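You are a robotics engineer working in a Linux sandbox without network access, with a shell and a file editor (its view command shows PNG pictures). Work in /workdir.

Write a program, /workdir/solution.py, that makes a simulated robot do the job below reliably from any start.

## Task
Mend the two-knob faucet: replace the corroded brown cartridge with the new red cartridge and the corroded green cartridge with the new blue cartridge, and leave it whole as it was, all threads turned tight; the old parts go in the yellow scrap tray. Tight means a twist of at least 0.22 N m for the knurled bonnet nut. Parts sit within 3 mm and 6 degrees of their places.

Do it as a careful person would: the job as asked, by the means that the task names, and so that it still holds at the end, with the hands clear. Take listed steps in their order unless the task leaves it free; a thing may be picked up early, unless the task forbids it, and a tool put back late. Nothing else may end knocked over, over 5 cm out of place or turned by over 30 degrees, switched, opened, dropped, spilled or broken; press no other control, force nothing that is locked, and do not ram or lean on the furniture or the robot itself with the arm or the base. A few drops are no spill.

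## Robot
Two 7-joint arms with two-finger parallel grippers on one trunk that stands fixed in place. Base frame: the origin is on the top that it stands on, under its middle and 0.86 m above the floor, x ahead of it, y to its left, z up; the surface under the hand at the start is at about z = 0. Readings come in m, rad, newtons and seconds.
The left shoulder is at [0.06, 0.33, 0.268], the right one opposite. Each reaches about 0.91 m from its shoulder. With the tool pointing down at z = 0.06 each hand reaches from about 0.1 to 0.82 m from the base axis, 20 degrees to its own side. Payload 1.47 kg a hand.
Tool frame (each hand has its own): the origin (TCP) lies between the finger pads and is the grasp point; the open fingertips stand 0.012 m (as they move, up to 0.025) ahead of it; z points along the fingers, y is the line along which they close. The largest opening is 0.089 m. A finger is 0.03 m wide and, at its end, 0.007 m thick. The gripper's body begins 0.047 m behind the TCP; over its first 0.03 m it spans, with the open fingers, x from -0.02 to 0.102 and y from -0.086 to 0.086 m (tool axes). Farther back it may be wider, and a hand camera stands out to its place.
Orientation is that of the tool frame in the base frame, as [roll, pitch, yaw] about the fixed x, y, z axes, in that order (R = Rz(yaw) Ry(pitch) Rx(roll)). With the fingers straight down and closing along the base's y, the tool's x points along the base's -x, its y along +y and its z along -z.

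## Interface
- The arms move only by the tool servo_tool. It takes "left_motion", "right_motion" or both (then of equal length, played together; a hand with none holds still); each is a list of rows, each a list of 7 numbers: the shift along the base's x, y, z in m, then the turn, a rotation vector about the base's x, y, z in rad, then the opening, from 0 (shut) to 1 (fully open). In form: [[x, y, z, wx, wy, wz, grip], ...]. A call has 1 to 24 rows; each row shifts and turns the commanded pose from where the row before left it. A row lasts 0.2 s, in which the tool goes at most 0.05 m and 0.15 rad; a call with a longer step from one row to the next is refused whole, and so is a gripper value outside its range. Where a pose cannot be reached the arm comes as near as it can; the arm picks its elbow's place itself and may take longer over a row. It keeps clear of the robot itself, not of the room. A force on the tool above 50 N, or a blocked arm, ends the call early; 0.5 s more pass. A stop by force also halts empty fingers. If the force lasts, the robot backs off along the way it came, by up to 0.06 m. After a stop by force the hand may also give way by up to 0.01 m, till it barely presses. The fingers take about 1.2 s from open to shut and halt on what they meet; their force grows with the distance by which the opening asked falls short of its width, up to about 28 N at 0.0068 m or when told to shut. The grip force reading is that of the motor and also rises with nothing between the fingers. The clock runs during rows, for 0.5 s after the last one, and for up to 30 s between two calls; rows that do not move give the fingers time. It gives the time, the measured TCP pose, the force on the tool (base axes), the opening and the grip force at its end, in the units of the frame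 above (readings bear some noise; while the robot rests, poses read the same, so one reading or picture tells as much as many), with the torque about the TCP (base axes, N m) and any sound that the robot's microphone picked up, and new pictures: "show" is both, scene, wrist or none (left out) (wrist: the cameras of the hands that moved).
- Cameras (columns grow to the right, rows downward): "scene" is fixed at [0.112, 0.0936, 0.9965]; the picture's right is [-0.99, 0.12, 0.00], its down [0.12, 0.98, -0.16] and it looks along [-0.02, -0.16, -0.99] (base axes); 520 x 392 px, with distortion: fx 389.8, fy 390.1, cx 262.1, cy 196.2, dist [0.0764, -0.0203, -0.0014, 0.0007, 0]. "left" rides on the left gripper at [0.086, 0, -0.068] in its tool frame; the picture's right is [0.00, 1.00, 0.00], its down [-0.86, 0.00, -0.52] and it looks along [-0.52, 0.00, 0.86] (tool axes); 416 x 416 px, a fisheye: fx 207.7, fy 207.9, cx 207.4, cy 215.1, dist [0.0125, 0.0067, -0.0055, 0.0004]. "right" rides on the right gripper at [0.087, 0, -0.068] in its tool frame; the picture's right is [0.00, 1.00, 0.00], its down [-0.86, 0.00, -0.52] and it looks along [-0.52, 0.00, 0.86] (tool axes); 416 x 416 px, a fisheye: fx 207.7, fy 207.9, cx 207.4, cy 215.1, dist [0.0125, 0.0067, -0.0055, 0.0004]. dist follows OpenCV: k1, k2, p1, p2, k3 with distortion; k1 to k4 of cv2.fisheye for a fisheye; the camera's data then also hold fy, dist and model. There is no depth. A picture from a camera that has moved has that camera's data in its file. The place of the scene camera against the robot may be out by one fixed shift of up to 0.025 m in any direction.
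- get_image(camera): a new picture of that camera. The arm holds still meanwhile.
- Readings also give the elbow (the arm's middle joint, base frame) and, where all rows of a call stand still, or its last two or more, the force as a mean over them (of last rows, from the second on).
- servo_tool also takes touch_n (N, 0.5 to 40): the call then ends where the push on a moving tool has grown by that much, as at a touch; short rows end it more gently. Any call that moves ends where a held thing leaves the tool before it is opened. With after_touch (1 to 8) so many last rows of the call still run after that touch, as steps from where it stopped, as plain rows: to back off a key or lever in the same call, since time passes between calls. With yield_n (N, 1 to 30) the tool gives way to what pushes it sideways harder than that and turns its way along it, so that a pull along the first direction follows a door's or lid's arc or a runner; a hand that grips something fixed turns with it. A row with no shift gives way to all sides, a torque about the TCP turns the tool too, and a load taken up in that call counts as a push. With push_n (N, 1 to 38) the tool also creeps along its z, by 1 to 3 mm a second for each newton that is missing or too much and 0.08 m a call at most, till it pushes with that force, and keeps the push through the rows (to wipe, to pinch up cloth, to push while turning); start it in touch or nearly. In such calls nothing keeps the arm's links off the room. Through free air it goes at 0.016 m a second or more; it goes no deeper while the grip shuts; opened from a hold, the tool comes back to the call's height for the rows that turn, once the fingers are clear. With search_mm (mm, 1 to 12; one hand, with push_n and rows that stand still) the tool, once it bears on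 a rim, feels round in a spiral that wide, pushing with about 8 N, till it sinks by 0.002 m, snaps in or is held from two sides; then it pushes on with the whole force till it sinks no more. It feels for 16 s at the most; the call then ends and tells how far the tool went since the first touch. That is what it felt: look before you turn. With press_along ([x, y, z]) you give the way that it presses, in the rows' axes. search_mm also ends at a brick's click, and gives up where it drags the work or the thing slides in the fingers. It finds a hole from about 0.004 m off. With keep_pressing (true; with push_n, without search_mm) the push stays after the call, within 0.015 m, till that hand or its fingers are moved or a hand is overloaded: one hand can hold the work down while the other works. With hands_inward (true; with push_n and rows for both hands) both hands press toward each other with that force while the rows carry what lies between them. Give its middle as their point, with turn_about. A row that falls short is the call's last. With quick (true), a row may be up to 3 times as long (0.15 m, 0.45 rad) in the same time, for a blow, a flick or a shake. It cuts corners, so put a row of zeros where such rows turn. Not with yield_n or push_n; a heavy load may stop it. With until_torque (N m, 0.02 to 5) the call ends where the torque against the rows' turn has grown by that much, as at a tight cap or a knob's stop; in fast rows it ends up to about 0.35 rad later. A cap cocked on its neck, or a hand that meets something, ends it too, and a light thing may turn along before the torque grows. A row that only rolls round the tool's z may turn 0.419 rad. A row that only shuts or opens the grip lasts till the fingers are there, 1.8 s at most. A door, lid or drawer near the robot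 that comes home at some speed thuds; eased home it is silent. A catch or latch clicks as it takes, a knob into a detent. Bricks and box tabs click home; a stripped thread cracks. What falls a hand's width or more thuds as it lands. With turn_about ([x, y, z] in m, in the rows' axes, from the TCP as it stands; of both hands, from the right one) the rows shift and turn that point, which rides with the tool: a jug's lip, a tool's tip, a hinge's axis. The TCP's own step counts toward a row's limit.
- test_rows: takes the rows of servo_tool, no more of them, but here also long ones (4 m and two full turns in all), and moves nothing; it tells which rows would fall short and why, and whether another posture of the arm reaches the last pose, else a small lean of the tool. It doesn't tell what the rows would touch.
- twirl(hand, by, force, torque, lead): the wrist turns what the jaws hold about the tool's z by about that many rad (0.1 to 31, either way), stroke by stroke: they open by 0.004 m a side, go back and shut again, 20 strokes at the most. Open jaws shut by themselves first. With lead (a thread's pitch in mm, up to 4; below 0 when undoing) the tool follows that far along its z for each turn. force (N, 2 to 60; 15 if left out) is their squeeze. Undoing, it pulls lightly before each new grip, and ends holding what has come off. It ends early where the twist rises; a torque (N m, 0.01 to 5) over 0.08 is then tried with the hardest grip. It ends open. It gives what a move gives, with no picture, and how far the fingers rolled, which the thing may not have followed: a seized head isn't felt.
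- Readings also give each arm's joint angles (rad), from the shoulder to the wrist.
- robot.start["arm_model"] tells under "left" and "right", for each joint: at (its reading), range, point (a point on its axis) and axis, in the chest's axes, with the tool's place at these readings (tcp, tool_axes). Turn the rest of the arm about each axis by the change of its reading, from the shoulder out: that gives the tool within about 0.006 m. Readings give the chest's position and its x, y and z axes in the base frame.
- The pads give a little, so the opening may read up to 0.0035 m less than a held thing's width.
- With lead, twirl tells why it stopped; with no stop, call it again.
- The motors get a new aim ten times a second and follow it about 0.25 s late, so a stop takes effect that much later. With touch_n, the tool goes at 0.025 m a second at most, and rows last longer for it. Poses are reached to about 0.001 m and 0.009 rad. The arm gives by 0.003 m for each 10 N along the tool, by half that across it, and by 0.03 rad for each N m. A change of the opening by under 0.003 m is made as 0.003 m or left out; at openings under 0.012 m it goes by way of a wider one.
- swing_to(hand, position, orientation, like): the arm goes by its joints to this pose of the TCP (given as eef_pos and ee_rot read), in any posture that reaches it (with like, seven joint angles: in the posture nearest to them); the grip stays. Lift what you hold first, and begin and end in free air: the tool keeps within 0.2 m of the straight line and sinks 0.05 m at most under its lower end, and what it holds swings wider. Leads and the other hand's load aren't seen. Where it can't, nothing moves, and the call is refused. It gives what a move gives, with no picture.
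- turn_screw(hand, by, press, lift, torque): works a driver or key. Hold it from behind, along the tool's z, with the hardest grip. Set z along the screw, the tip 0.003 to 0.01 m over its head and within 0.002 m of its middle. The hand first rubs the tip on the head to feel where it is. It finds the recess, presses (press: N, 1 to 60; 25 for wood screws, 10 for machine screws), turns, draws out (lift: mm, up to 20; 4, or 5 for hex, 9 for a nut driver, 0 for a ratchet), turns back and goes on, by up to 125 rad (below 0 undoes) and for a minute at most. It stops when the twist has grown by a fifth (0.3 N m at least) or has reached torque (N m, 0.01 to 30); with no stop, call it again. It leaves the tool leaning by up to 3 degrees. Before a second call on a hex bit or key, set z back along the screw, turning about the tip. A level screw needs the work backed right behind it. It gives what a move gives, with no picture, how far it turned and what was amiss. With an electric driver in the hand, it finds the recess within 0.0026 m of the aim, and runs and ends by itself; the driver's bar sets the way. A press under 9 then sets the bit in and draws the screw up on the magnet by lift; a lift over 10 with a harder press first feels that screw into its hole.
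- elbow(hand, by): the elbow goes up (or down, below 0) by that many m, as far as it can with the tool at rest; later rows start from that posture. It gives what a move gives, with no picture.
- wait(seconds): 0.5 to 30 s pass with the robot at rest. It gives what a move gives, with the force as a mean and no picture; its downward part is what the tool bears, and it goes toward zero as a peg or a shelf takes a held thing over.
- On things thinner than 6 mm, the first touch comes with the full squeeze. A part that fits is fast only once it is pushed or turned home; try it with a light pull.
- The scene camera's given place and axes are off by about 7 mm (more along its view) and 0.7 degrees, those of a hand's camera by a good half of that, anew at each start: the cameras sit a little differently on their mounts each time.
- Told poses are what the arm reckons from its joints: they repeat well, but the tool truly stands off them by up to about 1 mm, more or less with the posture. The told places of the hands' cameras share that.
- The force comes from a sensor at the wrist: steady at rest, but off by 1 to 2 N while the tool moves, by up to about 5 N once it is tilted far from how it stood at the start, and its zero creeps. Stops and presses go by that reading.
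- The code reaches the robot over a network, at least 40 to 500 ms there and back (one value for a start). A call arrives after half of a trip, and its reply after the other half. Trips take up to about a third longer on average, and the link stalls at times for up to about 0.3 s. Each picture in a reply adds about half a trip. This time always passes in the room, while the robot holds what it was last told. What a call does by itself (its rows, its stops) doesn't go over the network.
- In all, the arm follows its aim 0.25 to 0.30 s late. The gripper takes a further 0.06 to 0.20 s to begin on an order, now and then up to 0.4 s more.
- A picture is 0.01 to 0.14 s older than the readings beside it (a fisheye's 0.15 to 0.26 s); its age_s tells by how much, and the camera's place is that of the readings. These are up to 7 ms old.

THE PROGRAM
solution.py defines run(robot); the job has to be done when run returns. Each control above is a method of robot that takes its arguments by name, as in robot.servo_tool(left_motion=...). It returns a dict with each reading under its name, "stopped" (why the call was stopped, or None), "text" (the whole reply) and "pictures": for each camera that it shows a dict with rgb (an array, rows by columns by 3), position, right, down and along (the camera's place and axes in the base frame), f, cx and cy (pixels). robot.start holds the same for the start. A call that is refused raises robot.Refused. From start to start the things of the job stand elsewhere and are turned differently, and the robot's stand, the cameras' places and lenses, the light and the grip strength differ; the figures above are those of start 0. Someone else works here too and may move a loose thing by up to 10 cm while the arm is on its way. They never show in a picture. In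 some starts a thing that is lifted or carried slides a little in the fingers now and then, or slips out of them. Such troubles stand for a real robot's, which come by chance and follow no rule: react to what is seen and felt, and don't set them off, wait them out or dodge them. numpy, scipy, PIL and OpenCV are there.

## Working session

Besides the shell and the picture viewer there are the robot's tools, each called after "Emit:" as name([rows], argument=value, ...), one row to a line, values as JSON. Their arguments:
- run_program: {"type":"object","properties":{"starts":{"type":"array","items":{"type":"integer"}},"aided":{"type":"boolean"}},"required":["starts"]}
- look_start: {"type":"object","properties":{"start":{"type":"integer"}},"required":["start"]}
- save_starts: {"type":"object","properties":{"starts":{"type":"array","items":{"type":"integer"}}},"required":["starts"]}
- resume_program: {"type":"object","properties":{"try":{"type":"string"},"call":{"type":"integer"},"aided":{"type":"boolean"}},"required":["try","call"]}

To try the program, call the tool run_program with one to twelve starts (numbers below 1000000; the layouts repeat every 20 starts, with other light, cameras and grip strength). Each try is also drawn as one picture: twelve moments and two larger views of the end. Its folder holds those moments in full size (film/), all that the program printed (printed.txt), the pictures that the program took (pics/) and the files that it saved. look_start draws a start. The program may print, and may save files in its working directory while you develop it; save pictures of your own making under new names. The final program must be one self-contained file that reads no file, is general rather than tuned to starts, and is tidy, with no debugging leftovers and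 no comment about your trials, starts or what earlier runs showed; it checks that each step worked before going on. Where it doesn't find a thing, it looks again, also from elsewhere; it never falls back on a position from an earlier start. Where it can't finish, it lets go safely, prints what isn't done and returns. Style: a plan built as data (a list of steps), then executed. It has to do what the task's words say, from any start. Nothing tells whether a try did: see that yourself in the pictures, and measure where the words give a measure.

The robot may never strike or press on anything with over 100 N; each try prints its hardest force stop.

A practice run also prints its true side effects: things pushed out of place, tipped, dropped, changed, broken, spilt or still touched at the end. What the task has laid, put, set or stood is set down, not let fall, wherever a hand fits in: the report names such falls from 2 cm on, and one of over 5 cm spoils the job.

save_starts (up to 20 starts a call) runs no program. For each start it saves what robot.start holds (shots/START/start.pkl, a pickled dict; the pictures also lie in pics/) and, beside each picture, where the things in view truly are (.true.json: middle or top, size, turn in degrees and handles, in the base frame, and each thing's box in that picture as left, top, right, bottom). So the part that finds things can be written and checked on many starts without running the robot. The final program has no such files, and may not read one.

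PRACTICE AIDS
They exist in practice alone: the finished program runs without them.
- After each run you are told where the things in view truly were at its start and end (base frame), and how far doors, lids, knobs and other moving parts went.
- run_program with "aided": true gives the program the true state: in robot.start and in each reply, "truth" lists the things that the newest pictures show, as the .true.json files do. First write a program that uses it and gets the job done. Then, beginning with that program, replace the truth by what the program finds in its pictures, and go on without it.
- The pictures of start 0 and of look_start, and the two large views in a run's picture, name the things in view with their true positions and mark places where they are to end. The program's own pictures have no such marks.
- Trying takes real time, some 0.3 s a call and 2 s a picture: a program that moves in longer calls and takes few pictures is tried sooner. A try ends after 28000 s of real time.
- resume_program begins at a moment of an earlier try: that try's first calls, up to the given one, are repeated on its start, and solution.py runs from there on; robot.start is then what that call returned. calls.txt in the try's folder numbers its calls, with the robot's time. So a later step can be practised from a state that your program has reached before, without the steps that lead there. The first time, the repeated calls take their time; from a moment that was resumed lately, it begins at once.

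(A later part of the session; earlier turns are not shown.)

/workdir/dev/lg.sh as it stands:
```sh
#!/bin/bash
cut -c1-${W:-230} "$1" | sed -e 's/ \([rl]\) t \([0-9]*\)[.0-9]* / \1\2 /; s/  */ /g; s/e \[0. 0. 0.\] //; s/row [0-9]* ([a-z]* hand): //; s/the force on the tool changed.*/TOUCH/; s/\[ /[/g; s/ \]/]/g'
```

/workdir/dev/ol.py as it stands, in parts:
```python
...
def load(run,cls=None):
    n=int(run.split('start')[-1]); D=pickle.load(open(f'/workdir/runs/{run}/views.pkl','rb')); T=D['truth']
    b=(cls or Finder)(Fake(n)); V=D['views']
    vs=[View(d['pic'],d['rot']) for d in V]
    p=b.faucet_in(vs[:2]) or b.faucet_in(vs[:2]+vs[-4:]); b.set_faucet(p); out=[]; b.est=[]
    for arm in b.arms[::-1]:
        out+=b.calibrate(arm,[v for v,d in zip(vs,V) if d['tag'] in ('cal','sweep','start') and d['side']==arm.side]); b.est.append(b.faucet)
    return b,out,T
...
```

View /workdir/dev/m.png

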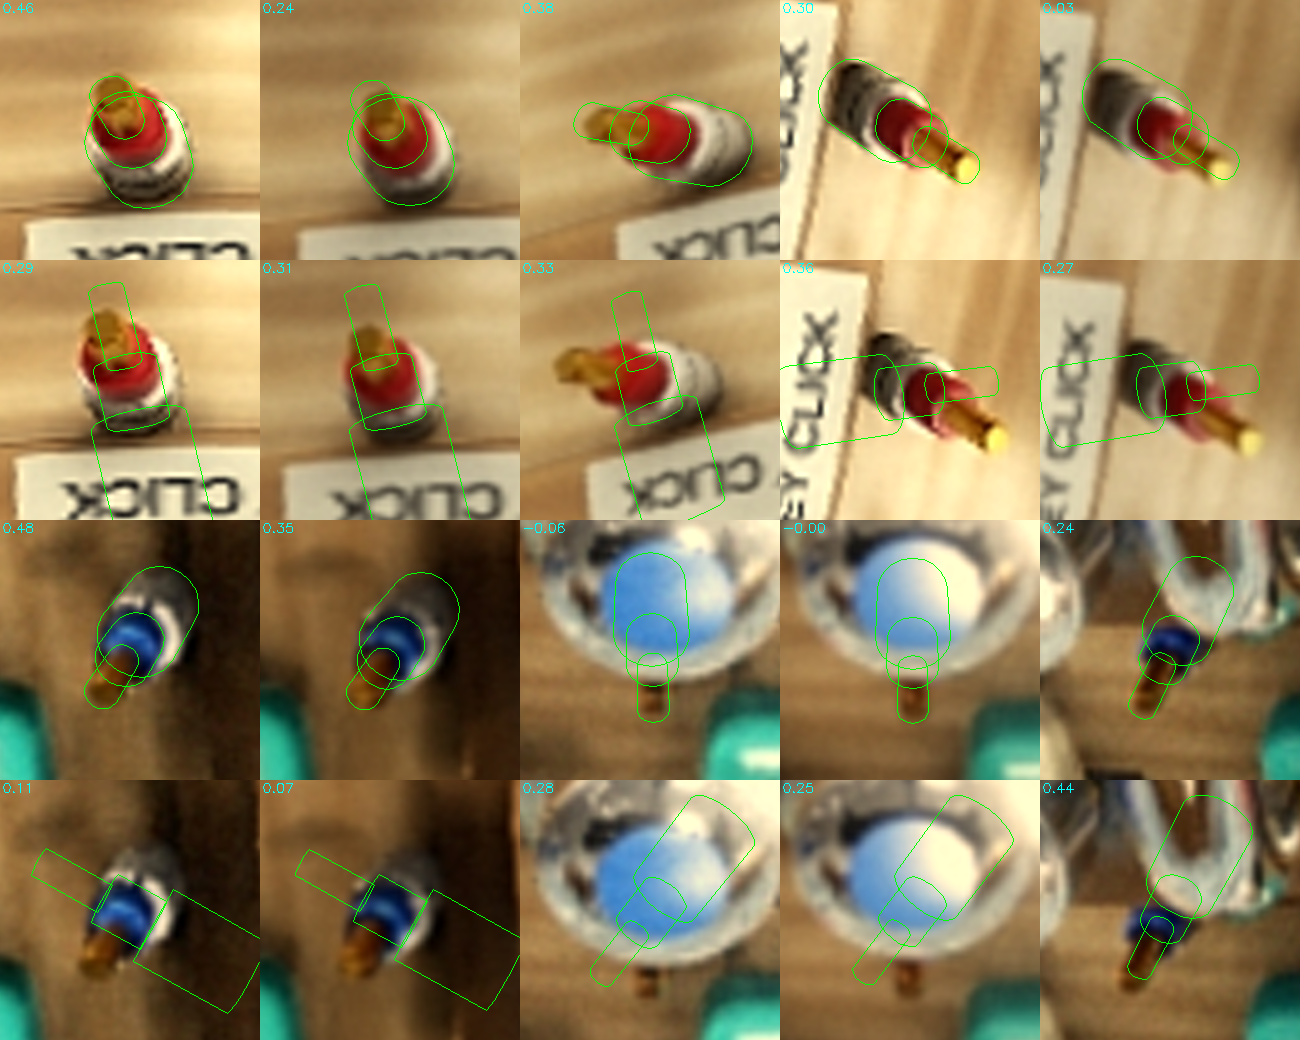

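```bash
cd /workdir; for s in 6 8 11 15 26; do f=runs/009_start$s/log.txt; [ -f $f ] || f=runs/009_start$s/printed.txt; echo == $s; W=150 dev/lg.sh $f | grep -A5 "old grip" | grep -E "pull" | head -6; W=170 dev/lg.sh $f | grep -E "break" | sed -n '3,5p'; done; ls runs/009_start6 | tr '\n' ' '; cat dev/pk.py
```

```text
== 6
== 8
pull r165 [0.334 0.0204 0.1124] e [1. 1.6 2.6] j7 -2.22 F [0. -1.2 -7.2] T [0.07 0.09 -0.02] g 0.0148 ['stops so far: 1, the hardest at 67
pull r166 [0.3333 0.0198 0.1164] e [1.7 2.2 6.6] j7 -2.22 F [0. -2.1 -16.7] T [-0.04 0.1 0.] g 0.0148 ['stops so far: 1, the hardest at
pull r167 [0.3335 0.021 0.126] e [1.5 1. 5.] j7 -2.23 F [-0.1 0.5 -15.7] T [0.1 0.07 -0.02] g 0.0148 ['stops so far: 1, the hardest at
pull r507 [0.3341 -0.0788 0.11] e [1.9 -0.2 5.] j7 -2.40 F [1.9 5.3 -11.] T [0.17 -0.03 0.02] g 0.0148 ['stops so far: 1, the hard
pull r508 [0.3352 -0.0796 0.1213] e [0.8 0.6 1.7] j7 -2.41 F [0.4 1.8 -5.8] T [-0.02 0.1 0.03] g 0.0148 ['stops so far: 1, the hardest at
pull r509 [0.3346 -0.0781 0.1277] e [1.4 -0.9 3.3] j7 -2.41 F [0.6 5.2 -10.4] T [0.21 -0.02 -0.04] g 0.0148 ['stops so far: 1, the hard
 break r105 [0.3352 0.0221 0.0916] e [-0.2 -0.1 -0.6] j7 2.63 F [1.7 -2.5 2.4] T [-0.04 -0.03 -0.3] g 0.0376 ['stops so far: 1, the hardest at 67 N']
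 break r106 [0.3351 0.0223 0.0915] e [-0.1 -0.3 -0.5] j7 2.60 F [2.6 -2.1 1.9] T [-0.07 0.08 -0.27] g 0.0376 ['stops so far: 1, the hardest at 67 N']
 break r107 [0.335 0.0223 0.0916] e [0. -0.3 -0.6] j7 2.56 F [2.4 -0.3 1.3] T [-0.04 0.03 -0.24] g 0.0376 ['stops so far: 1, the hardest at 67 N']
== 11
pull r179 [0.3347 0.0206 0.1121] e [0.3 1.4 2.9] j7 -2.21 F [1. 0.7 -6.2] T [0.11 0.05 -0.05] g 0.0147 ['stops so far: 1, the hardest at 82
pull r181 [0.3351 0.022 0.1246] e [-0.1 0. -1.6] j7 -2.21 F [0.3 1.4 3.2] T [-0.04 0.07 -0.03] g 0.0147 ['stops so far: 1, the hardest at 82
pull r182 [0.3339 0.0208 0.126] e [1.1 1.2 5.] j7 -2.22 F [2.9 3.1 -7.6] T [0.2 0. -0.03] g 0.0147 ['stops so far: 1, the hardest at 82
pull r518 [0.3328 -0.0812 0.1108] e [1.2 -0.8 4.2] j7 -2.41 F [1.7 5. -10.1] T [0.06 -0.03 -0.03] g 0.0147 ['stops so far: 1, the hard
pull r519 [0.3316 -0.083 0.1163] e [2.4 1. 6.7] j7 -2.41 F [1.2 3.7 -13.1] T [0.03 -0.02 -0.02] g 0.0147 ['stops so far: 1, the hardest
pull r520 [0.3343 -0.0828 0.1297] e [-0.3 0.8 1.3] j7 -2.40 F [0.3 -2.2 -4.4] T [-0.16 -0.01 -0.03] g 0.0152 ['stops so far: 1, the hardest
 break r113 [0.336 0.0227 0.0912] e [-1. -0.7 -0.2] j7 2.62 F [3.5 -1.9 0.2] T [-0.04 0.09 -0.28] g 0.0375 ['stops so far: 1, the hardest at 82 N']
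 break r114 [0.336 0.0227 0.0912] e [-1. -0.7 -0.2] j7 2.59 F [3.1 -0.5 0.2] T [-0.03 0.1 -0.27] g 0.0375 ['stops so far: 1, the hardest at 82 N']
 break r115 [0.336 0.0227 0.0912] e [-1. -0.7 -0.2] j7 2.54 F [2.6 -0.4 0.1] T [-0.03 0.07 -0.25] g 0.0375 ['stops so far: 1, the hardest at 82 N']
== 15
pull r174 [0.3349 0.0192 0.1124] e [1.1 1.8 2.6] j7 -2.22 F [-0.2 -1.1 -6.] T [-0.02 -0.04 -0.01] g 0.0147 ['stops so far: 1, the hardest at 51
pull r176 [0.335 0.0201 0.1212] e [1. 0.9 1.8] j7 -2.22 F [-0.3 -0.4 -6.4] T [-0.07 -0.02 0.] g 0.0147 ['stops so far: 1, the hardest at 51
pull r178 [0.3344 0.0197 0.1306] e [1.6 1.3 0.4] j7 -2.22 F [0.5 0.1 0.] T [0.04 -0.03 0.] g 0.0147 ['stops so far: 1, the hardest at 51 N'
pull r508 [0.3337 -0.0815 0.111] e [1.3 0.5 4.] j7 -2.41 F [0.6 3.5 -8.4] T [0.15 -0.04 -0.01] g 0.0147 ['stops so far: 1, the hardest at
pull r509 [0.3326 -0.0816 0.1181] e [2.4 0.6 4.9] j7 -2.41 F [0.6 3.1 -10.] T [0.14 -0.07 -0.01] g 0.0147 ['stops so far: 1, the hardest
pull r510 [0.3343 -0.0814 0.132] e [0.7 0.4 -1.] j7 -2.41 F [-0.3 -0.2 -0.4] T [0.04 -0.03 -0.02] g 0.0147 ['stops so far: 1, the hardest
 break r110 [0.3351 0.0211 0.0903] e [0.9 -0.1 0.7] j7 2.64 F [-0.7 0.2 0.2] T [-0.05 -0.06 -0.27] g 0.0375 ['stops so far: 1, the hardest at 51 N']
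 break r111 [0.335 0.0211 0.0903] e [1. -0.1 0.7] j7 2.60 F [-0.7 0. 0.3] T [0. -0.09 -0.27] g 0.0375 ['stops so far: 1, the hardest at 51 N']
 break r112 [0.3351 0.0211 0.0902] e [0.9 -0.1 0.8] j7 2.56 F [-1.2 -0.2 0.1] T [-0.04 -0.24 -0.24] g 0.0375 ['stops so far: 1, the hardest at 51 N']
== 26
pull r176 [0.3354 0.0209 0.1141] e [0.6 0.1 0.9] j7 -2.23 F [0.3 -0.4 -5.4] T [0.04 -0.07 -0.02] g 0.0148 ['stops so far: 1, the hardest at 61
pull r177 [0.3354 0.0215 0.1223] e [0.6 -0.5 0.7] j7 -2.23 F [0.7 -0.1 -4.4] T [-0.04 -0.02 0.01] g 0.0148 ['stops so far: 1, the hardest at
pull r179 [0.3356 0.0214 0.1312] e [0.4 -0.4 -0.2] j7 -2.24 F [0. -0.1 -0.3] T [0.02 0.01 -0.01] g 0.0148 ['stops so far: 1, the hardest at
pull r357 [0.3344 -0.0806 0.1104] e [0.6 -0.4 4.6] j7 -2.40 F [1.2 4.5 -9.2] T [0.06 -0.02 -0.03] g 0.0148 ['stops so far: 1, the hardest
pull r358 [0.3327 -0.0816 0.1154] e [2.3 0.6 7.6] j7 -2.40 F [0.3 3. -13.6] T [0. 0.03 -0.03] g 0.0148 ['stops so far: 1, the hardest
pull r360 [0.336 -0.0811 0.1305] e [-1. 0.1 0.5] j7 -2.40 F [0.1 -2.5 -4.5] T [-0.18 0.01 0.] g 0.0151 ['stops so far: 1, the hardest
 break r111 [0.3359 0.0219 0.0916] e [0.1 -0.9 -0.6] j7 2.62 F [-0.6 0. 0.1] T [0.02 -0.01 -0.28] g 0.0375 ['stops so far: 1, the hardest at 61 N']
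 break r112 [0.3358 0.0219 0.0916] e [0.2 -0.9 -0.6] j7 2.58 F [-0.5 0.1 0.1] T [-0.02 -0.02 -0.27] g 0.0375 ['stops so far: 1, the hardest at 61 N']
 break r113 [0.3357 0.022 0.0916] e [0.3 -1. -0.6] j7 2.55 F [-0.3 -0.1 0.1] T [0. 0. -0.24] g 0.0375 ['stops so far: 1, the hardest at 61 N']
calls.txt film film.png log.txt pics printed.txt s001_knob.pkl s002_grip.pkl s003_up.pkl s004_preset.pkl s005_parked.pkl s006_knob.pkl s007_grip.pkl s008_up.pkl s009_preset.pkl s010_parked.pkl s011_cover.pkl s012_grip.pkl s013_up.pkl s014_preset.pkl s015_parked.pkl s016_body.pkl solution.py import sys,pickle,numpy as np,cv2
# pk.py out cols scale [x0,y0,x1,y1] files
out,cols,scale=sys.argv[1],int(sys.argv[2]),float(sys.argv[3])
fs=sys.argv[4:]; box=None
if ',' in fs[0]: box=[int(v) for v in fs[0].split(',')]; fs=fs[1:]
ims=[]
for f in fs:
    d=pickle.load(open(f,'rb')); im=np.ascontiguousarray((d['pic'] if 'pic' in d else d)['rgb'][:,:,::-1])
    if box: im=im[box[1]:box[3],box[0]:box[2]]
    im=cv2.resize(im,None,fx=scale,fy=scale,interpolation=cv2.INTER_CUBIC)
    cv2.putText(im,f.split('/')[-1][:-4],(3,12),0,0.4,(0,255,0),1); ims.append(im)
h=max(i.shape[0] for i in ims); w=max(i.shape[1] for i in ims)
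ims=[np.pad(i,((0,h-i.shape[0]),(0,w-i.shape[1]),(0,0))) for i in ims]
while len(ims)%cols: ims.append(np.zeros_like(ims[0]))
cv2.imwrite(out,np.vstack([np.hstack(ims[i:i+cols]) for i in range(0,len(ims),cols)]))
```

```bash
cd /workdir; python3 - <<'E'
import pickle,glob,cv2,numpy as np
fs=sorted(glob.glob('runs/009_start6/s*_body.pkl')+glob.glob('runs/009_start6/s*_inserted.pkl')+glob.glob('runs/009_start6/s*_tight.pkl')+glob.glob('runs/009_start6/s*_covered.pkl')+glob.glob('runs/009_start6/s*_cover.pkl'))
print(fs)
ims=[cv2.resize(pickle.load(open(f,'rb'))['pic']['rgb'][90:310,60:356,::-1].copy(),None,fx=1.75,fy=1.75,interpolation=cv2.INTER_CUBIC) for f in fs[:6]]
cv2.imwrite('dev/m.png',np.vstack([np.hstack(ims[:3]),np.hstack(ims[3:6])]))
E
```

```text
['runs/009_start6/s011_cover.pkl', 'runs/009_start6/s016_body.pkl']Traceback (most recent call last):
  File "<stdin>", line 5, in <module>
    return _nx.concatenate(arrs, 1, dtype=dtype, casting=casting)
           ~~~~~~~~~~~~~~~^^^^^^^^^^^^^^^^^^^^^^^^^^^^^^^^^^^^^^^
ValueError: need at least one array to concatenate
```

View /workdir/dev/m.png

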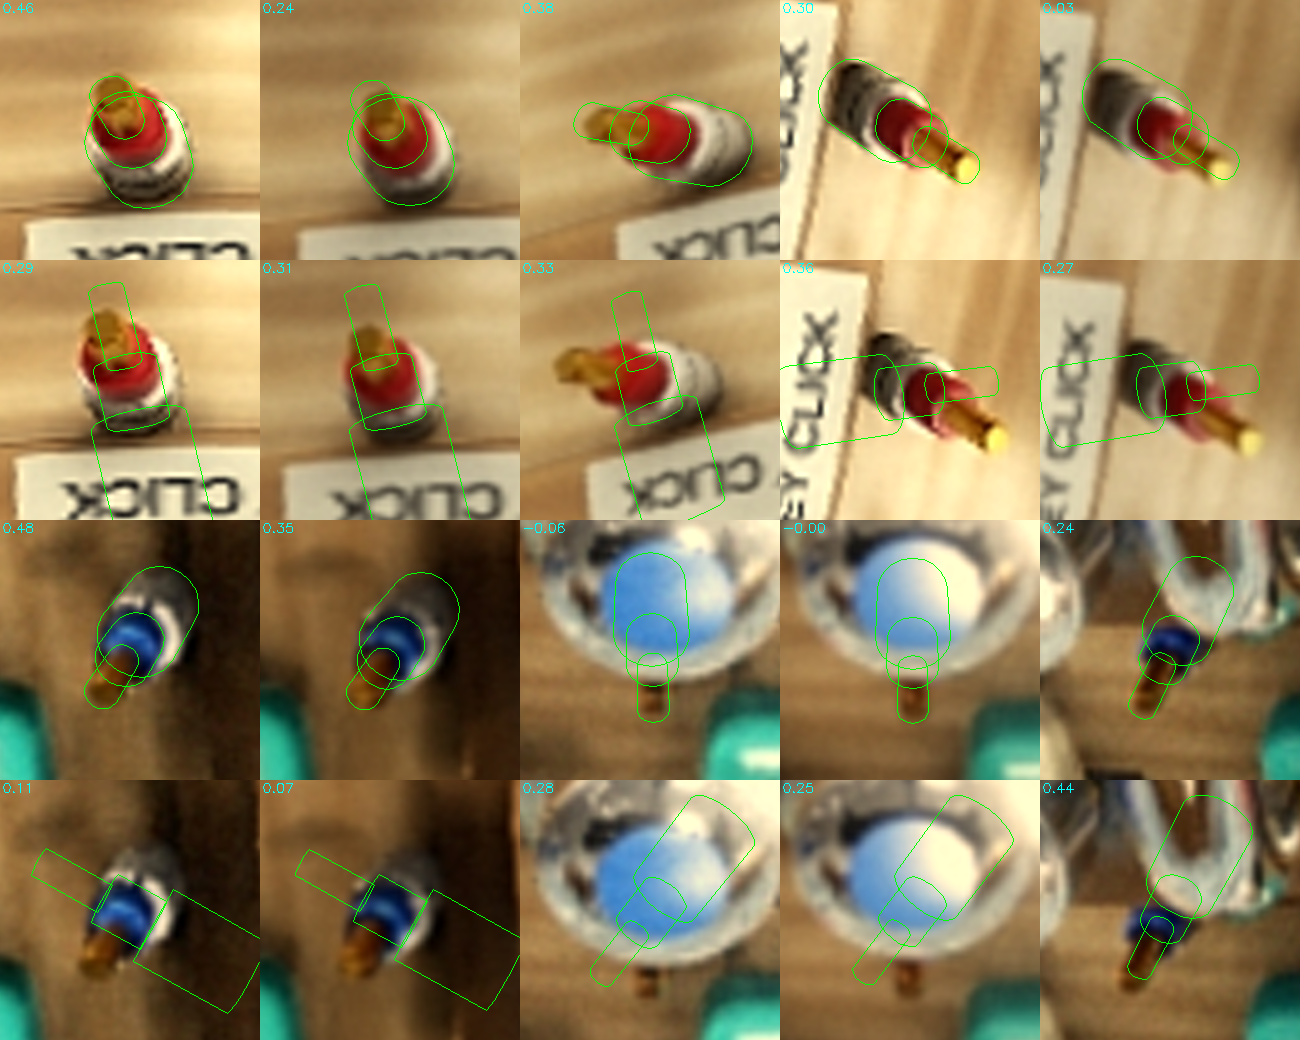

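```bash
cd /workdir; d=runs/009_start15; python3 dev/pk.py dev/m.png 3 1.75 60,90,356,310 $(ls $d/s*_body.pkl | head -2) $(ls $d/s*_inserted.pkl | head -1) $(ls $d/s*_tight.pkl | tail -1) $(ls $d/s*_covered.pkl) $(ls $d/s*_cover.pkl); grep -m3 -n "hardest\|force on the tool" $d/log.txt | cut -c1-260; grep -n -i "stop" $d/calls.txt | head
```

```text
2:touch l t 18.2 [0.335  0.0186 0.1504] e [0. 0. 0.] j7 1.78 F [-0.5  0.2  1.7] T [ 0.15  0.03 -0.01] g 0.0 stopped in row 1 (left hand): the force on the tool changed by as much as was asked; the commanded pose now lies on the row's line 
21:over r t 34.8 [ 0.2366 -0.0235  0.1572] e [0. 0. 0.] j7 2.54 F [-1.8 -1.1  1.6] T [ 0.01 -0.08 -0.02] g 0.0405 stopped in row 6 (right hand): the force on the tool passed its limit at 51 N (the readings are from after the stop); the commande ['heard: pop', 
23:set r t 36.0 [ 0.2372 -0.0238  0.1575] e [0. 0. 0.] j7 2.54 F [-0.3  0.2 -0.5] T [-0.03 -0.04  0.  ] g 0.0405 stopped in row 1 (right hand): the force on the tool changed by as much as was asked; the commanded pose now lies on the row's lin ['stops so far: 
```

View /workdir/dev/m.png

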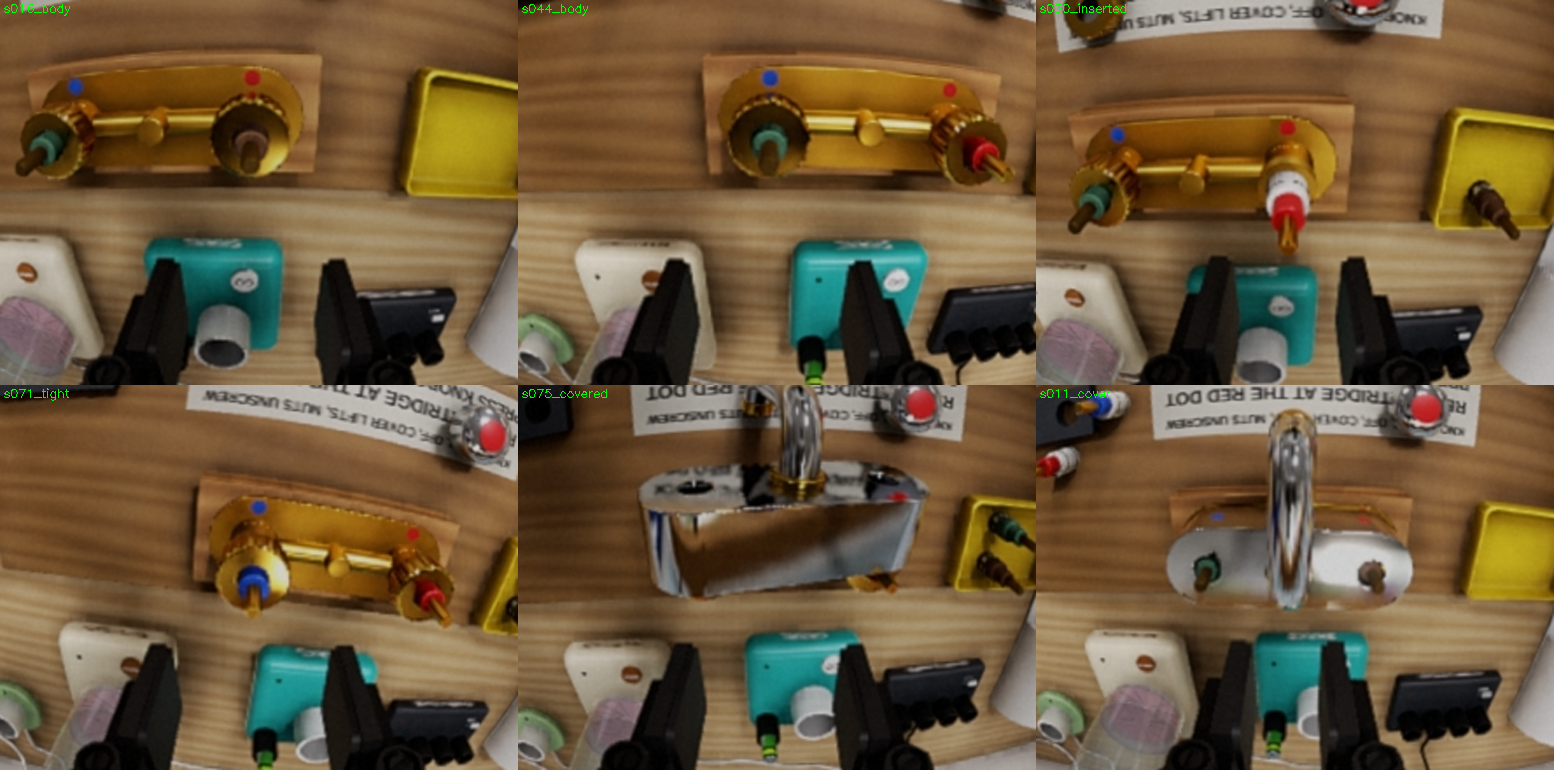

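```bash
cd /workdir; W=200 dev/lg.sh runs/009_start15/log.txt | grep -E "screw|tighten|regrip|nut on|search" | sed -n '1,44p' | cut -c1-150; cat dev/exp9.py | head -60
```

```text
search r206 [0.3367 0.0212 0.1181] j7 -2.20 F [-0.7 -0.8 -0.2] T [0.03 -0.02 0.] g 0.0147 stopped in it sank and bears again, or is held from two side
nut regrip r213 [0.2359 -0.0986 0.0365] e [-0.3 0. -0.3] j7 -1.60 F [-0.2 -0.4 1.7] T [0.05 -0.05 0.] g 0.0375 ['stops so far: 1, the hardest at 51 N'
nut on r222 [0.3359 0.0219 0.1018] j7 -2.64 F [-0.3 -0.3 -0.1] T [0.05 -0.04 -0.01] g 0.0375 stopped in TOUCH
search r234 [0.335 0.019 0.0984] j7 -2.63 F [0.5 0.4 0.7] T [-0.02 -0.01 0.] g 0.0375 stopped in it sank and bears again, or is held from two sides; t
 screw 0.0 r237 [0.3352 0.0193 0.0986] e [-0.2 -0.3 -0.6] j7 -1.22 F [0.2 2. 2.1] T [0.12 -0.07 0.] g 0.0375 ['stops so far: 1, the hardest at 51 N']
 screw 1.4 r238 [0.3347 0.0193 0.0985] e [0.3 -0.3 -0.9] j7 0.16 F [-0.1 2.2 2.1] T [0.16 -0.04 0.01] g 0.0375 ['stops so far: 1, the hardest at 51 N'
 screw 2.8 r240 [0.3351 0.0189 0.0981] e [-0.1 0.1 -0.9] j7 1.52 F [-0.2 2.3 2.4] T [0.09 -0.09 0.01] g 0.0375 ['stops so far: 1, the hardest at 51 N'
 screw 4.2 r241 [0.3348 0.019 0.0976] e [0.2 0. -0.8] j7 2.92 F [0. 2.3 2.4] T [0.09 -0.06 0.03] g 0.0375 ['stops so far: 1, the hardest at 51 N']
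regrip r249 [0.3355 0.0202 0.0964] e [0.5 0.8 -0.1] j7 -2.75 F [-0.7 -0.6 0.3] T [0.09 -0.08 0.] g 0.0375 ['stops so far: 1, the hardest at 51 N']
 screw 5.6 r250 [0.3357 0.02 0.096] e [0.3 1. -0.1] j7 -1.33 F [-1. -1.5 3.3] T [0.1 -0.06 0.02] g 0.0375 ['stops so far: 1, the hardest at 51 N']
 screw 7.0 r252 [0.3352 0.0203 0.0946] e [0.8 0.7 0.9] j7 0.04 F [-0.9 -0.1 0.7] T [0.07 0. 0.] g 0.0369 ['stops so far: 1, the hardest at 51 N']
 screw 8.4 r253 [0.3354 0.0214 0.0949] e [0.6 -0.4 0.2] j7 1.39 F [-1.8 2.3 0.4] T [0.11 -0.01 0.] g 0.0369 ['stops so far: 1, the hardest at 51 N']
 screw 9.8 r255 [0.3361 0.0211 0.0948] e [-0.1 -0.1 -0.1] j7 2.80 F [-1.3 0. 3.] T [0.08 -0.03 0.] g 0.036 ['stops so far: 1, the hardest at 51 N']
regrip r262 [0.336 0.0205 0.0938] e [0. 0.5 0.5] j7 -2.74 F [-0.3 0. 0.4] T [0.02 -0.01 0.] g 0.036 ['stops so far: 1, the hardest at 51 N']
 screw 11.2 r264 [0.3357 0.0209 0.0939] e [0.3 0.1 -0.] j7 -1.32 F [-0.4 0.7 2.5] T [0.11 -0.04 0.02] g 0.036 ['stops so far: 1, the hardest at 51 N']
 screw 12.6 r265 [0.3357 0.0204 0.0939] e [0.3 0.6 -0.4] j7 0.04 F [0.1 0.1 2.9] T [0.02 -0.03 0.02] g 0.036 ['stops so far: 1, the hardest at 51 N']
 screw 14.0 r270 [0.336 0.0205 0.0939] e [0. 0.5 -0.8] j7 1.41 F [1. -1.1 3.1] T [0.05 0. 0.02] g 0.036 ['stops so far: 1, the hardest at 51 N']
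 screw 15.4 r275 [0.3354 0.0201 0.0937] e [0.6 0.9 -1.] j7 2.78 F [0.2 -0.1 0.6] T [0.08 -0.01 0.01] g 0.036 ['stops so far: 1, the hardest at 51 N']
regrip r283 [0.3359 0.0207 0.0939] e [0.1 0.3 -0.3] j7 -2.72 F [-0.1 -0.2 0.3] T [0.02 -0.01 0.01] g 0.0369 ['stops so far: 1, the hardest at 51 N']
 screw 16.8 r287 [0.3357 0.0203 0.0939] e [0.3 0.7 -0.7] j7 -1.31 F [-0.2 -0.4 0.3] T [0.05 0.01 0.01] g 0.0369 ['stops so far: 1, the hardest at 51 N
 screw 18.2 r292 [0.3359 0.0206 0.094] e [0.1 0.4 -1.2] j7 0.06 F [-0.6 -0.3 0.5] T [0.04 -0.05 0.02] g 0.0369 ['stops so far: 1, the hardest at 51 N'
 screw 19.6 r297 [0.336 0.0208 0.094] e [0. 0.2 -1.6] j7 1.41 F [-0.2 -0.1 0.2] T [0.03 0. 0.] g 0.0369 ['stops so far: 1, the hardest at 51 N']
 screw 21.0 r301 [0.3359 0.0206 0.0939] e [0.1 0.4 -1.9] j7 2.81 F [-0.3 -0.1 0.5] T [0.01 -0.03 0.01] g 0.0369 ['stops so far: 1, the hardest at 51 N
regrip r309 [0.3357 0.0206 0.0959] e [0.3 0.4 -2.] j7 -2.73 F [-0.4 -0.4 0.3] T [0.04 -0.03 0.01] g 0.0372 ['stops so far: 1, the hardest at 51 N']
 screw 22.4 r314 [0.3356 0.0201 0.0959] e [0.4 0.9 -2.4] j7 -1.32 F [-0.4 -0.3 0.2] T [0.06 -0.01 0.] g 0.0372 ['stops so far: 1, the hardest at 51 N'
 screw 23.8 r319 [0.3353 0.0203 0.0961] e [0.7 0.7 -3.] j7 0.06 F [-0.4 -0.3 0.2] T [0.06 -0.03 0.] g 0.0372 ['stops so far: 1, the hardest at 51 N']
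 screw 25.2 r323 [0.3356 0.0206 0.0961] e [0.4 0.4 -3.4] j7 1.40 F [-0.1 -0.6 0.6] T [0.05 -0.02 0.] g 0.0372 ['stops so far: 1, the hardest at 51 N']
 screw 26.6 r328 [0.3356 0.0207 0.096] e [0.4 0.3 -3.7] j7 2.80 F [0. -0.2 0.] T [0.03 -0.03 0.] g 0.0372 ['stops so far: 1, the hardest at 51 N']
regrip r335 [0.3354 0.0205 0.0992] e [0.6 0.5 -3.3] j7 -2.73 F [-0.1 -0.5 0.2] T [0.03 -0.03 0.] g 0.0372 ['stops so far: 1, the hardest at 51 N']
 screw 28.0 r340 [0.3352 0.0204 0.0993] e [0.8 0.6 -3.8] j7 -1.32 F [-0.1 -0.5 0.3] T [0.06 0.04 0.01] g 0.0372 ['stops so far: 1, the hardest at 51 N
 screw 29.4 r344 [0.3354 0.0206 0.0993] e [0.6 0.4 -4.2] j7 0.05 F [-0.1 -0.6 0.2] T [0.1 -0.01 0.] g 0.0372 ['stops so far: 1, the hardest at 51 N']
 screw 30.8 r349 [0.3356 0.0207 0.0993] e [0.4 0.3 -4.6] j7 1.42 F [0.2 -0.4 0.5] T [0.09 0.04 0.] g 0.0372 ['stops so far: 1, the hardest at 51 N']
 screw 32.2 r354 [0.3358 0.0206 0.0992] e [0.2 0.4 -4.9] j7 2.80 F [-0.2 -0.5 0.1] T [0.06 -0.02 -0.01] g 0.0372 ['stops so far: 1, the hardest at 51 
regrip r361 [0.3356 0.0207 0.1046] e [0.4 0.3 -5.4] j7 -2.73 F [0.2 -0.4 0.] T [0.06 0.06 0.] g 0.0375 ['stops so far: 1, the hardest at 51 N']
 screw 33.6 r366 [0.3355 0.0209 0.1047] e [0.5 0.1 -5.9] j7 -1.32 F [-0.2 -0.1 0.3] T [0.06 0.02 0.01] g 0.0375 ['stops so far: 1, the hardest at 51 N
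 screw 35.0 r370 [0.336 0.021 0.1048] e [0. 0. -6.4] j7 0.05 F [-0.7 -0.1 0.8] T [0.06 -0.03 0.01] g 0.0375 ['stops so far: 1, the hardest at 51 N']
 screw 36.4 r375 [0.3361 0.0206 0.1047] e [-0.1 0.4 -6.7] j7 1.41 F [-0.4 -0.5 0.2] T [0.1 -0.05 0.] g 0.0375 ['stops so far: 1, the hardest at 51 N']
 screw 37.8 r380 [0.336 0.0204 0.1046] e [0. 0.6 -7.] j7 2.81 F [0.2 -0.6 0.3] T [0.06 0.01 0.01] g 0.0375 ['stops so far: 1, the hardest at 51 N']
regrip r387 [0.3368 0.0203 0.113] e [-0.8 0.7 -8.4] j7 -2.75 F [0.8 -2.4 4.3] T [-0.05 -0.02 -0.01] g 0.0147 ['stops so far: 1, the hardest at 51 N']
 screw 39.2 r396 [0.3359 0.0203 0.1127] e [0.1 0.7 -8.5] j7 -1.34 F [-0.4 -1.6 3.1] T [0.01 0.01 0.1] g 0.0147 ['stops so far: 1, the hardest at 51 N'
 screw 40.6 r401 [0.3355 0.0207 0.1124] e [0.5 0.3 -8.6] j7 0.03 F [-1.7 -1. 3.5] T [0.13 0.02 0.11] g 0.0147 ['stops so far: 1, the hardest at 51 N']
 screw 42.0 r405 [0.3359 0.0205 0.1122] e [0.1 0.5 -8.8] j7 1.41 F [-0.8 0.1 3.6] T [0.03 -0.06 0.1] g 0.0147 ['stops so far: 1, the hardest at 51 N']
 screw 43.4 r410 [0.3364 0.0206 0.112] e [-0.4 0.4 -9.] j7 2.81 F [1.8 0. 3.1] T [0.03 -0.08 0.1] g 0.0147 ['stops so far: 1, the hardest at 51 N']
regrip r418 [0.336 0.0202 0.1204] e [0. 0.8 -9.4] j7 -2.76 F [0.1 -1.3 2.7] T [0.05 -0.06 0.04] g 0.0081 ['stops so far: 1, the hardest at 51 N']
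def settle(a,p,r=None,n=2):
    r=a.aim_rot if r is None else r
    a.move(p,r)
    for i in range(n):
        e=p-a.pos
        if np.linalg.norm(e[:2])<0.0005: break
        a.play([[*(0.7*e),0,0,0,a.opening]])
def roll_to(a,j7):
    n=math.ceil(abs(j7-a.joints[6])/0.41)
    ax=-UP if a.side=='right' else UP
    a.play([[0,0,0,*(ax*(j7-a.joints[6])/n),a.opening]]*n)
def job(robot):
    rd=boot(robot,15)
    a=Arm(robot,rd,'right'); a.opening=0
    a.jaws(0.035); a.move(at_height(a.aim,0.15),DOWN); a.jaws(0); snap(a,'x','new red','body')
    B=vec(0.3360,0.0210,0)
    a.move(at_height(B,0.145),DOWN); a.shift(vec(0,0,-0.02),touch_n=3); say(a,'stem top')
    a.move(at_height(B,0.16),DOWN,gap=0.055)
    N=vec(0.236,-0.098,0)
    a.move(at_height(N,0.16)); a.move(at_height(N,0.08)); snap(a,'nut','nut')
    settle(a,at_height(N,0.038)); a.jaws(0); say(a,'nut grip'); held(a,'grip','knurled bonnet nut')
    a.move(at_height(a.aim,0.15)); roll_to(a,-2.8); a.move(at_height(B,0.15))
    r=a.aim_rot
    for off in [(0,0),(1.5,0),(0,-2.5),(-2,2),(0,0)]:
        log('====',off)
        settle(a,at_height(B+vec(*off,0)/1000,0.135),r); say(a,'over'); held(a,'over','knurled bonnet nut')
        a.shift(vec(0,0,-0.045),touch_n=2.5); say(a,'touch')
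        for i in range(3):
            if a.pos[2]<0.097: break
            a.play([[0]*7]*3,push_n=8,search_mm=3); say(a,'search')
        held(a,'on','knurled bonnet nut')
        if off!=(0,0) or NS[0]<7:
            a.shift(vec(0,0,0.04),step=0.004,yield_n=1.5); say(a,'up')
    done=False; tot=0
    for i in range(8):
        for j in range(4):
            fast=tot<14
            try:
                a.play([[0,0,0,0,0,-0.35,0]]*4 if fast else [[0,0,0,0,0,-0.1,0]]*14,until_torque=0.15,push_n=3,**({'yield_n':2} if i==1 else {}))
            except robot.Refused as e:
                log('refused',e); a.play([[0,0,0,0,0,-0.14,0]]*10,until_torque=0.15,push_n=3)
            say(a,'  screw %.1f'%tot); tot+=1.4
            if rd['stopped']: done=True; break
        if done: break
        a.jaws(0.05); z=a.pos[2]; snap(a,'screwing','nut'); roll_to(a,-2.8); a.move(at_height(B,z),r); a.jaws(0); say(a,'regrip')
    a.jaws(0.05); z=a.pos[2]; roll_to(a,-2.8); a.move(at_height(B,z),r); a.jaws(0); say(a,'regrip')
    for j in range(45):
        a.play([[0,0,0,0,0,-0.05,0]]); log('  tighten %.3f'%a.joints[6],a.torque,a.force,[x for x in rd['text'].split('\n') if 'heard' in x]); 
        if j%5==0: snap(a,'t','nut')
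        if 'crack' in rd['text']: break
    a.jaws(0.05); a.move(at_height(a.aim,0.18)); snap(a,'tight','nut','body')
```

```bash
cd /workdir; for r in 011 012; do echo == $r; f=runs/${r}_start15/log.txt; W=200 dev/lg.sh $f | grep -E "screw|tighten|regrip|refused" | cut -c1-130 | awk 'NR<=26 || NR%4==0' | head -42; done
```

```text
== 011
 screw 0.0 r430 [0.3342 0.0215 0.0948] j7 -1.20 F [0.4 2.1 1.6] T [0. 0.06 0.04] g 0.0357 
 screw 1.4 r432 [0.3358 0.0212 0.0944] j7 0.16 F [2.6 2.5 2.6] T [-0.03 0.06 0.03] g 0.0357 
 screw 2.8 r433 [0.3357 0.0197 0.0942] j7 1.54 F [3.8 1.7 1.7] T [-0.02 0.04 0.02] g 0.0357 
 screw 4.2 r435 [0.3342 0.0195 0.0937] j7 2.94 F [1.7 -0.4 0.2] T [0.11 0. 0.01] g 0.0357 
regrip r443 [0.3357 0.0209 0.093] e [0.3 0.1 0.1] j7 -2.59 F [0.2 -3.2 1.] T [0.09 -0.04 0.04] g 0.036 
 screw 5.6 r445 [0.3354 0.0193 0.0927] j7 -1.21 F [-1.9 -3.3 1.8] T [0.06 -0.06 0.04] g 0.036 
 screw 7.0 r446 [0.3339 0.0197 0.0924] j7 0.19 F [-2.8 -1. 2.9] T [0.01 0. 0.02] g 0.036 
 screw 8.4 r448 [0.334 0.0209 0.0919] j7 1.58 F [-1.9 1.4 1.1] T [0.22 -0.04 0.04] g 0.036 
 screw 9.8 r449 [0.3351 0.0216 0.0915] j7 2.96 F [2. 1.3 0.9] T [0.04 -0.05 0.03] g 0.036 
regrip r457 [0.3348 0.0203 0.0891] e [1.2 0.7 0.9] j7 -2.57 F [-0.1 -0.8 0.6] T [0.12 0. 0.03] g 0.0363 
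 screw 11.2 r458 [0.3347 0.0203 0.0887] j7 -1.19 F [-0.8 -1.3 2.8] T [0.04 0. -0.01] g 0.0363 
 screw 12.6 r460 [0.335 0.0207 0.0883] j7 0.20 F [-0.7 -1.3 3.6] T [0.03 0.02 0.02] g 0.0363 
 screw 14.0 r463 [0.3352 0.0208 0.088] j7 1.58 F [-0.3 -0.1 0.6] T [0.11 0. 0.01] g 0.0363 
 screw 15.4 r467 [0.335 0.0204 0.0877] j7 2.95 F [-0.6 -1.3 3.] T [0.06 0.02 0.03] g 0.0363 
regrip r475 [0.3358 0.0209 0.0852] e [0.2 0.1 1.3] j7 -2.53 F [-0.3 -1.3 0.8] T [0.23 0.08 0.03] g 0.0369 
 screw 16.8 r479 [0.3356 0.0197 0.0847] j7 -1.17 F [-1.9 -3.1 1.9] T [0.11 -0.08 0.03] g 0.0369 
 screw 18.2 r481 [0.3357 0.0202 0.0846] j7 -0.82 F [-0.5 -0.4 0.8] T [0.11 -0.02 -0.12] g 0.0363 the torque grew by the amount ask
regrip r486 [0.3362 0.0213 0.0849] e [-0.2 -0.3 -0.4] j7 -2.54 F [-1.3 1.4 0.4] T [0.07 -0.05 0.] g 0.0372 
 tighten -2.501 [0.01 -0.01 0.26] [1. 2.7 0.2] []
 tighten -2.450 [0.08 -0.01 0.3] [0. -0.3 0.9] []
 tighten -2.402 [0.09 -0.03 0.31] [-0.1 -0.7 0.4] []
 tighten -2.354 [0.1 -0.01 0.31] [-0.3 -0.7 0.4] []
 tighten -2.313 [0.03 -0.06 0.5] [0.8 -0.8 0.2] []
 tighten -2.265 [0.03 -0.04 0.46] [0. -0.9 0.5] []
 tighten -2.211 [0.03 -0.02 0.41] [0.2 -0.9 0.5] []
 tighten -2.157 [0.03 -0.01 0.34] [0. -0.8 0.3] []
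 tighten -2.061 [0.05 -0.02 0.25] [-0.2 -0.4 0.4] []
 tighten -1.878 [0.08 -0.08 0.76] [-0.7 -1.6 0.8] []
 tighten -1.677 [0.1 -0.08 0.47] [-1.7 0.7 0.3] []
 tighten -1.484 [0.06 -0.07 0.28] [-0.4 0.1 0.2] []
 tighten -1.295 [0.02 -0.05 0.56] [-0.4 0.7 0.2] []
 tighten -1.100 [0.12 -0.03 0.51] [0. -0.1 0.3] []
 tighten -0.895 [0.12 0.01 0.29] [-1. 0.5 1.9] []
 tighten -0.698 [0.06 -0.03 0.4] [0.2 -0.2 0.4] []
 tighten -0.511 [0.04 -0.02 0.56] [0.1 -0.1 0.5] []
== 012
```

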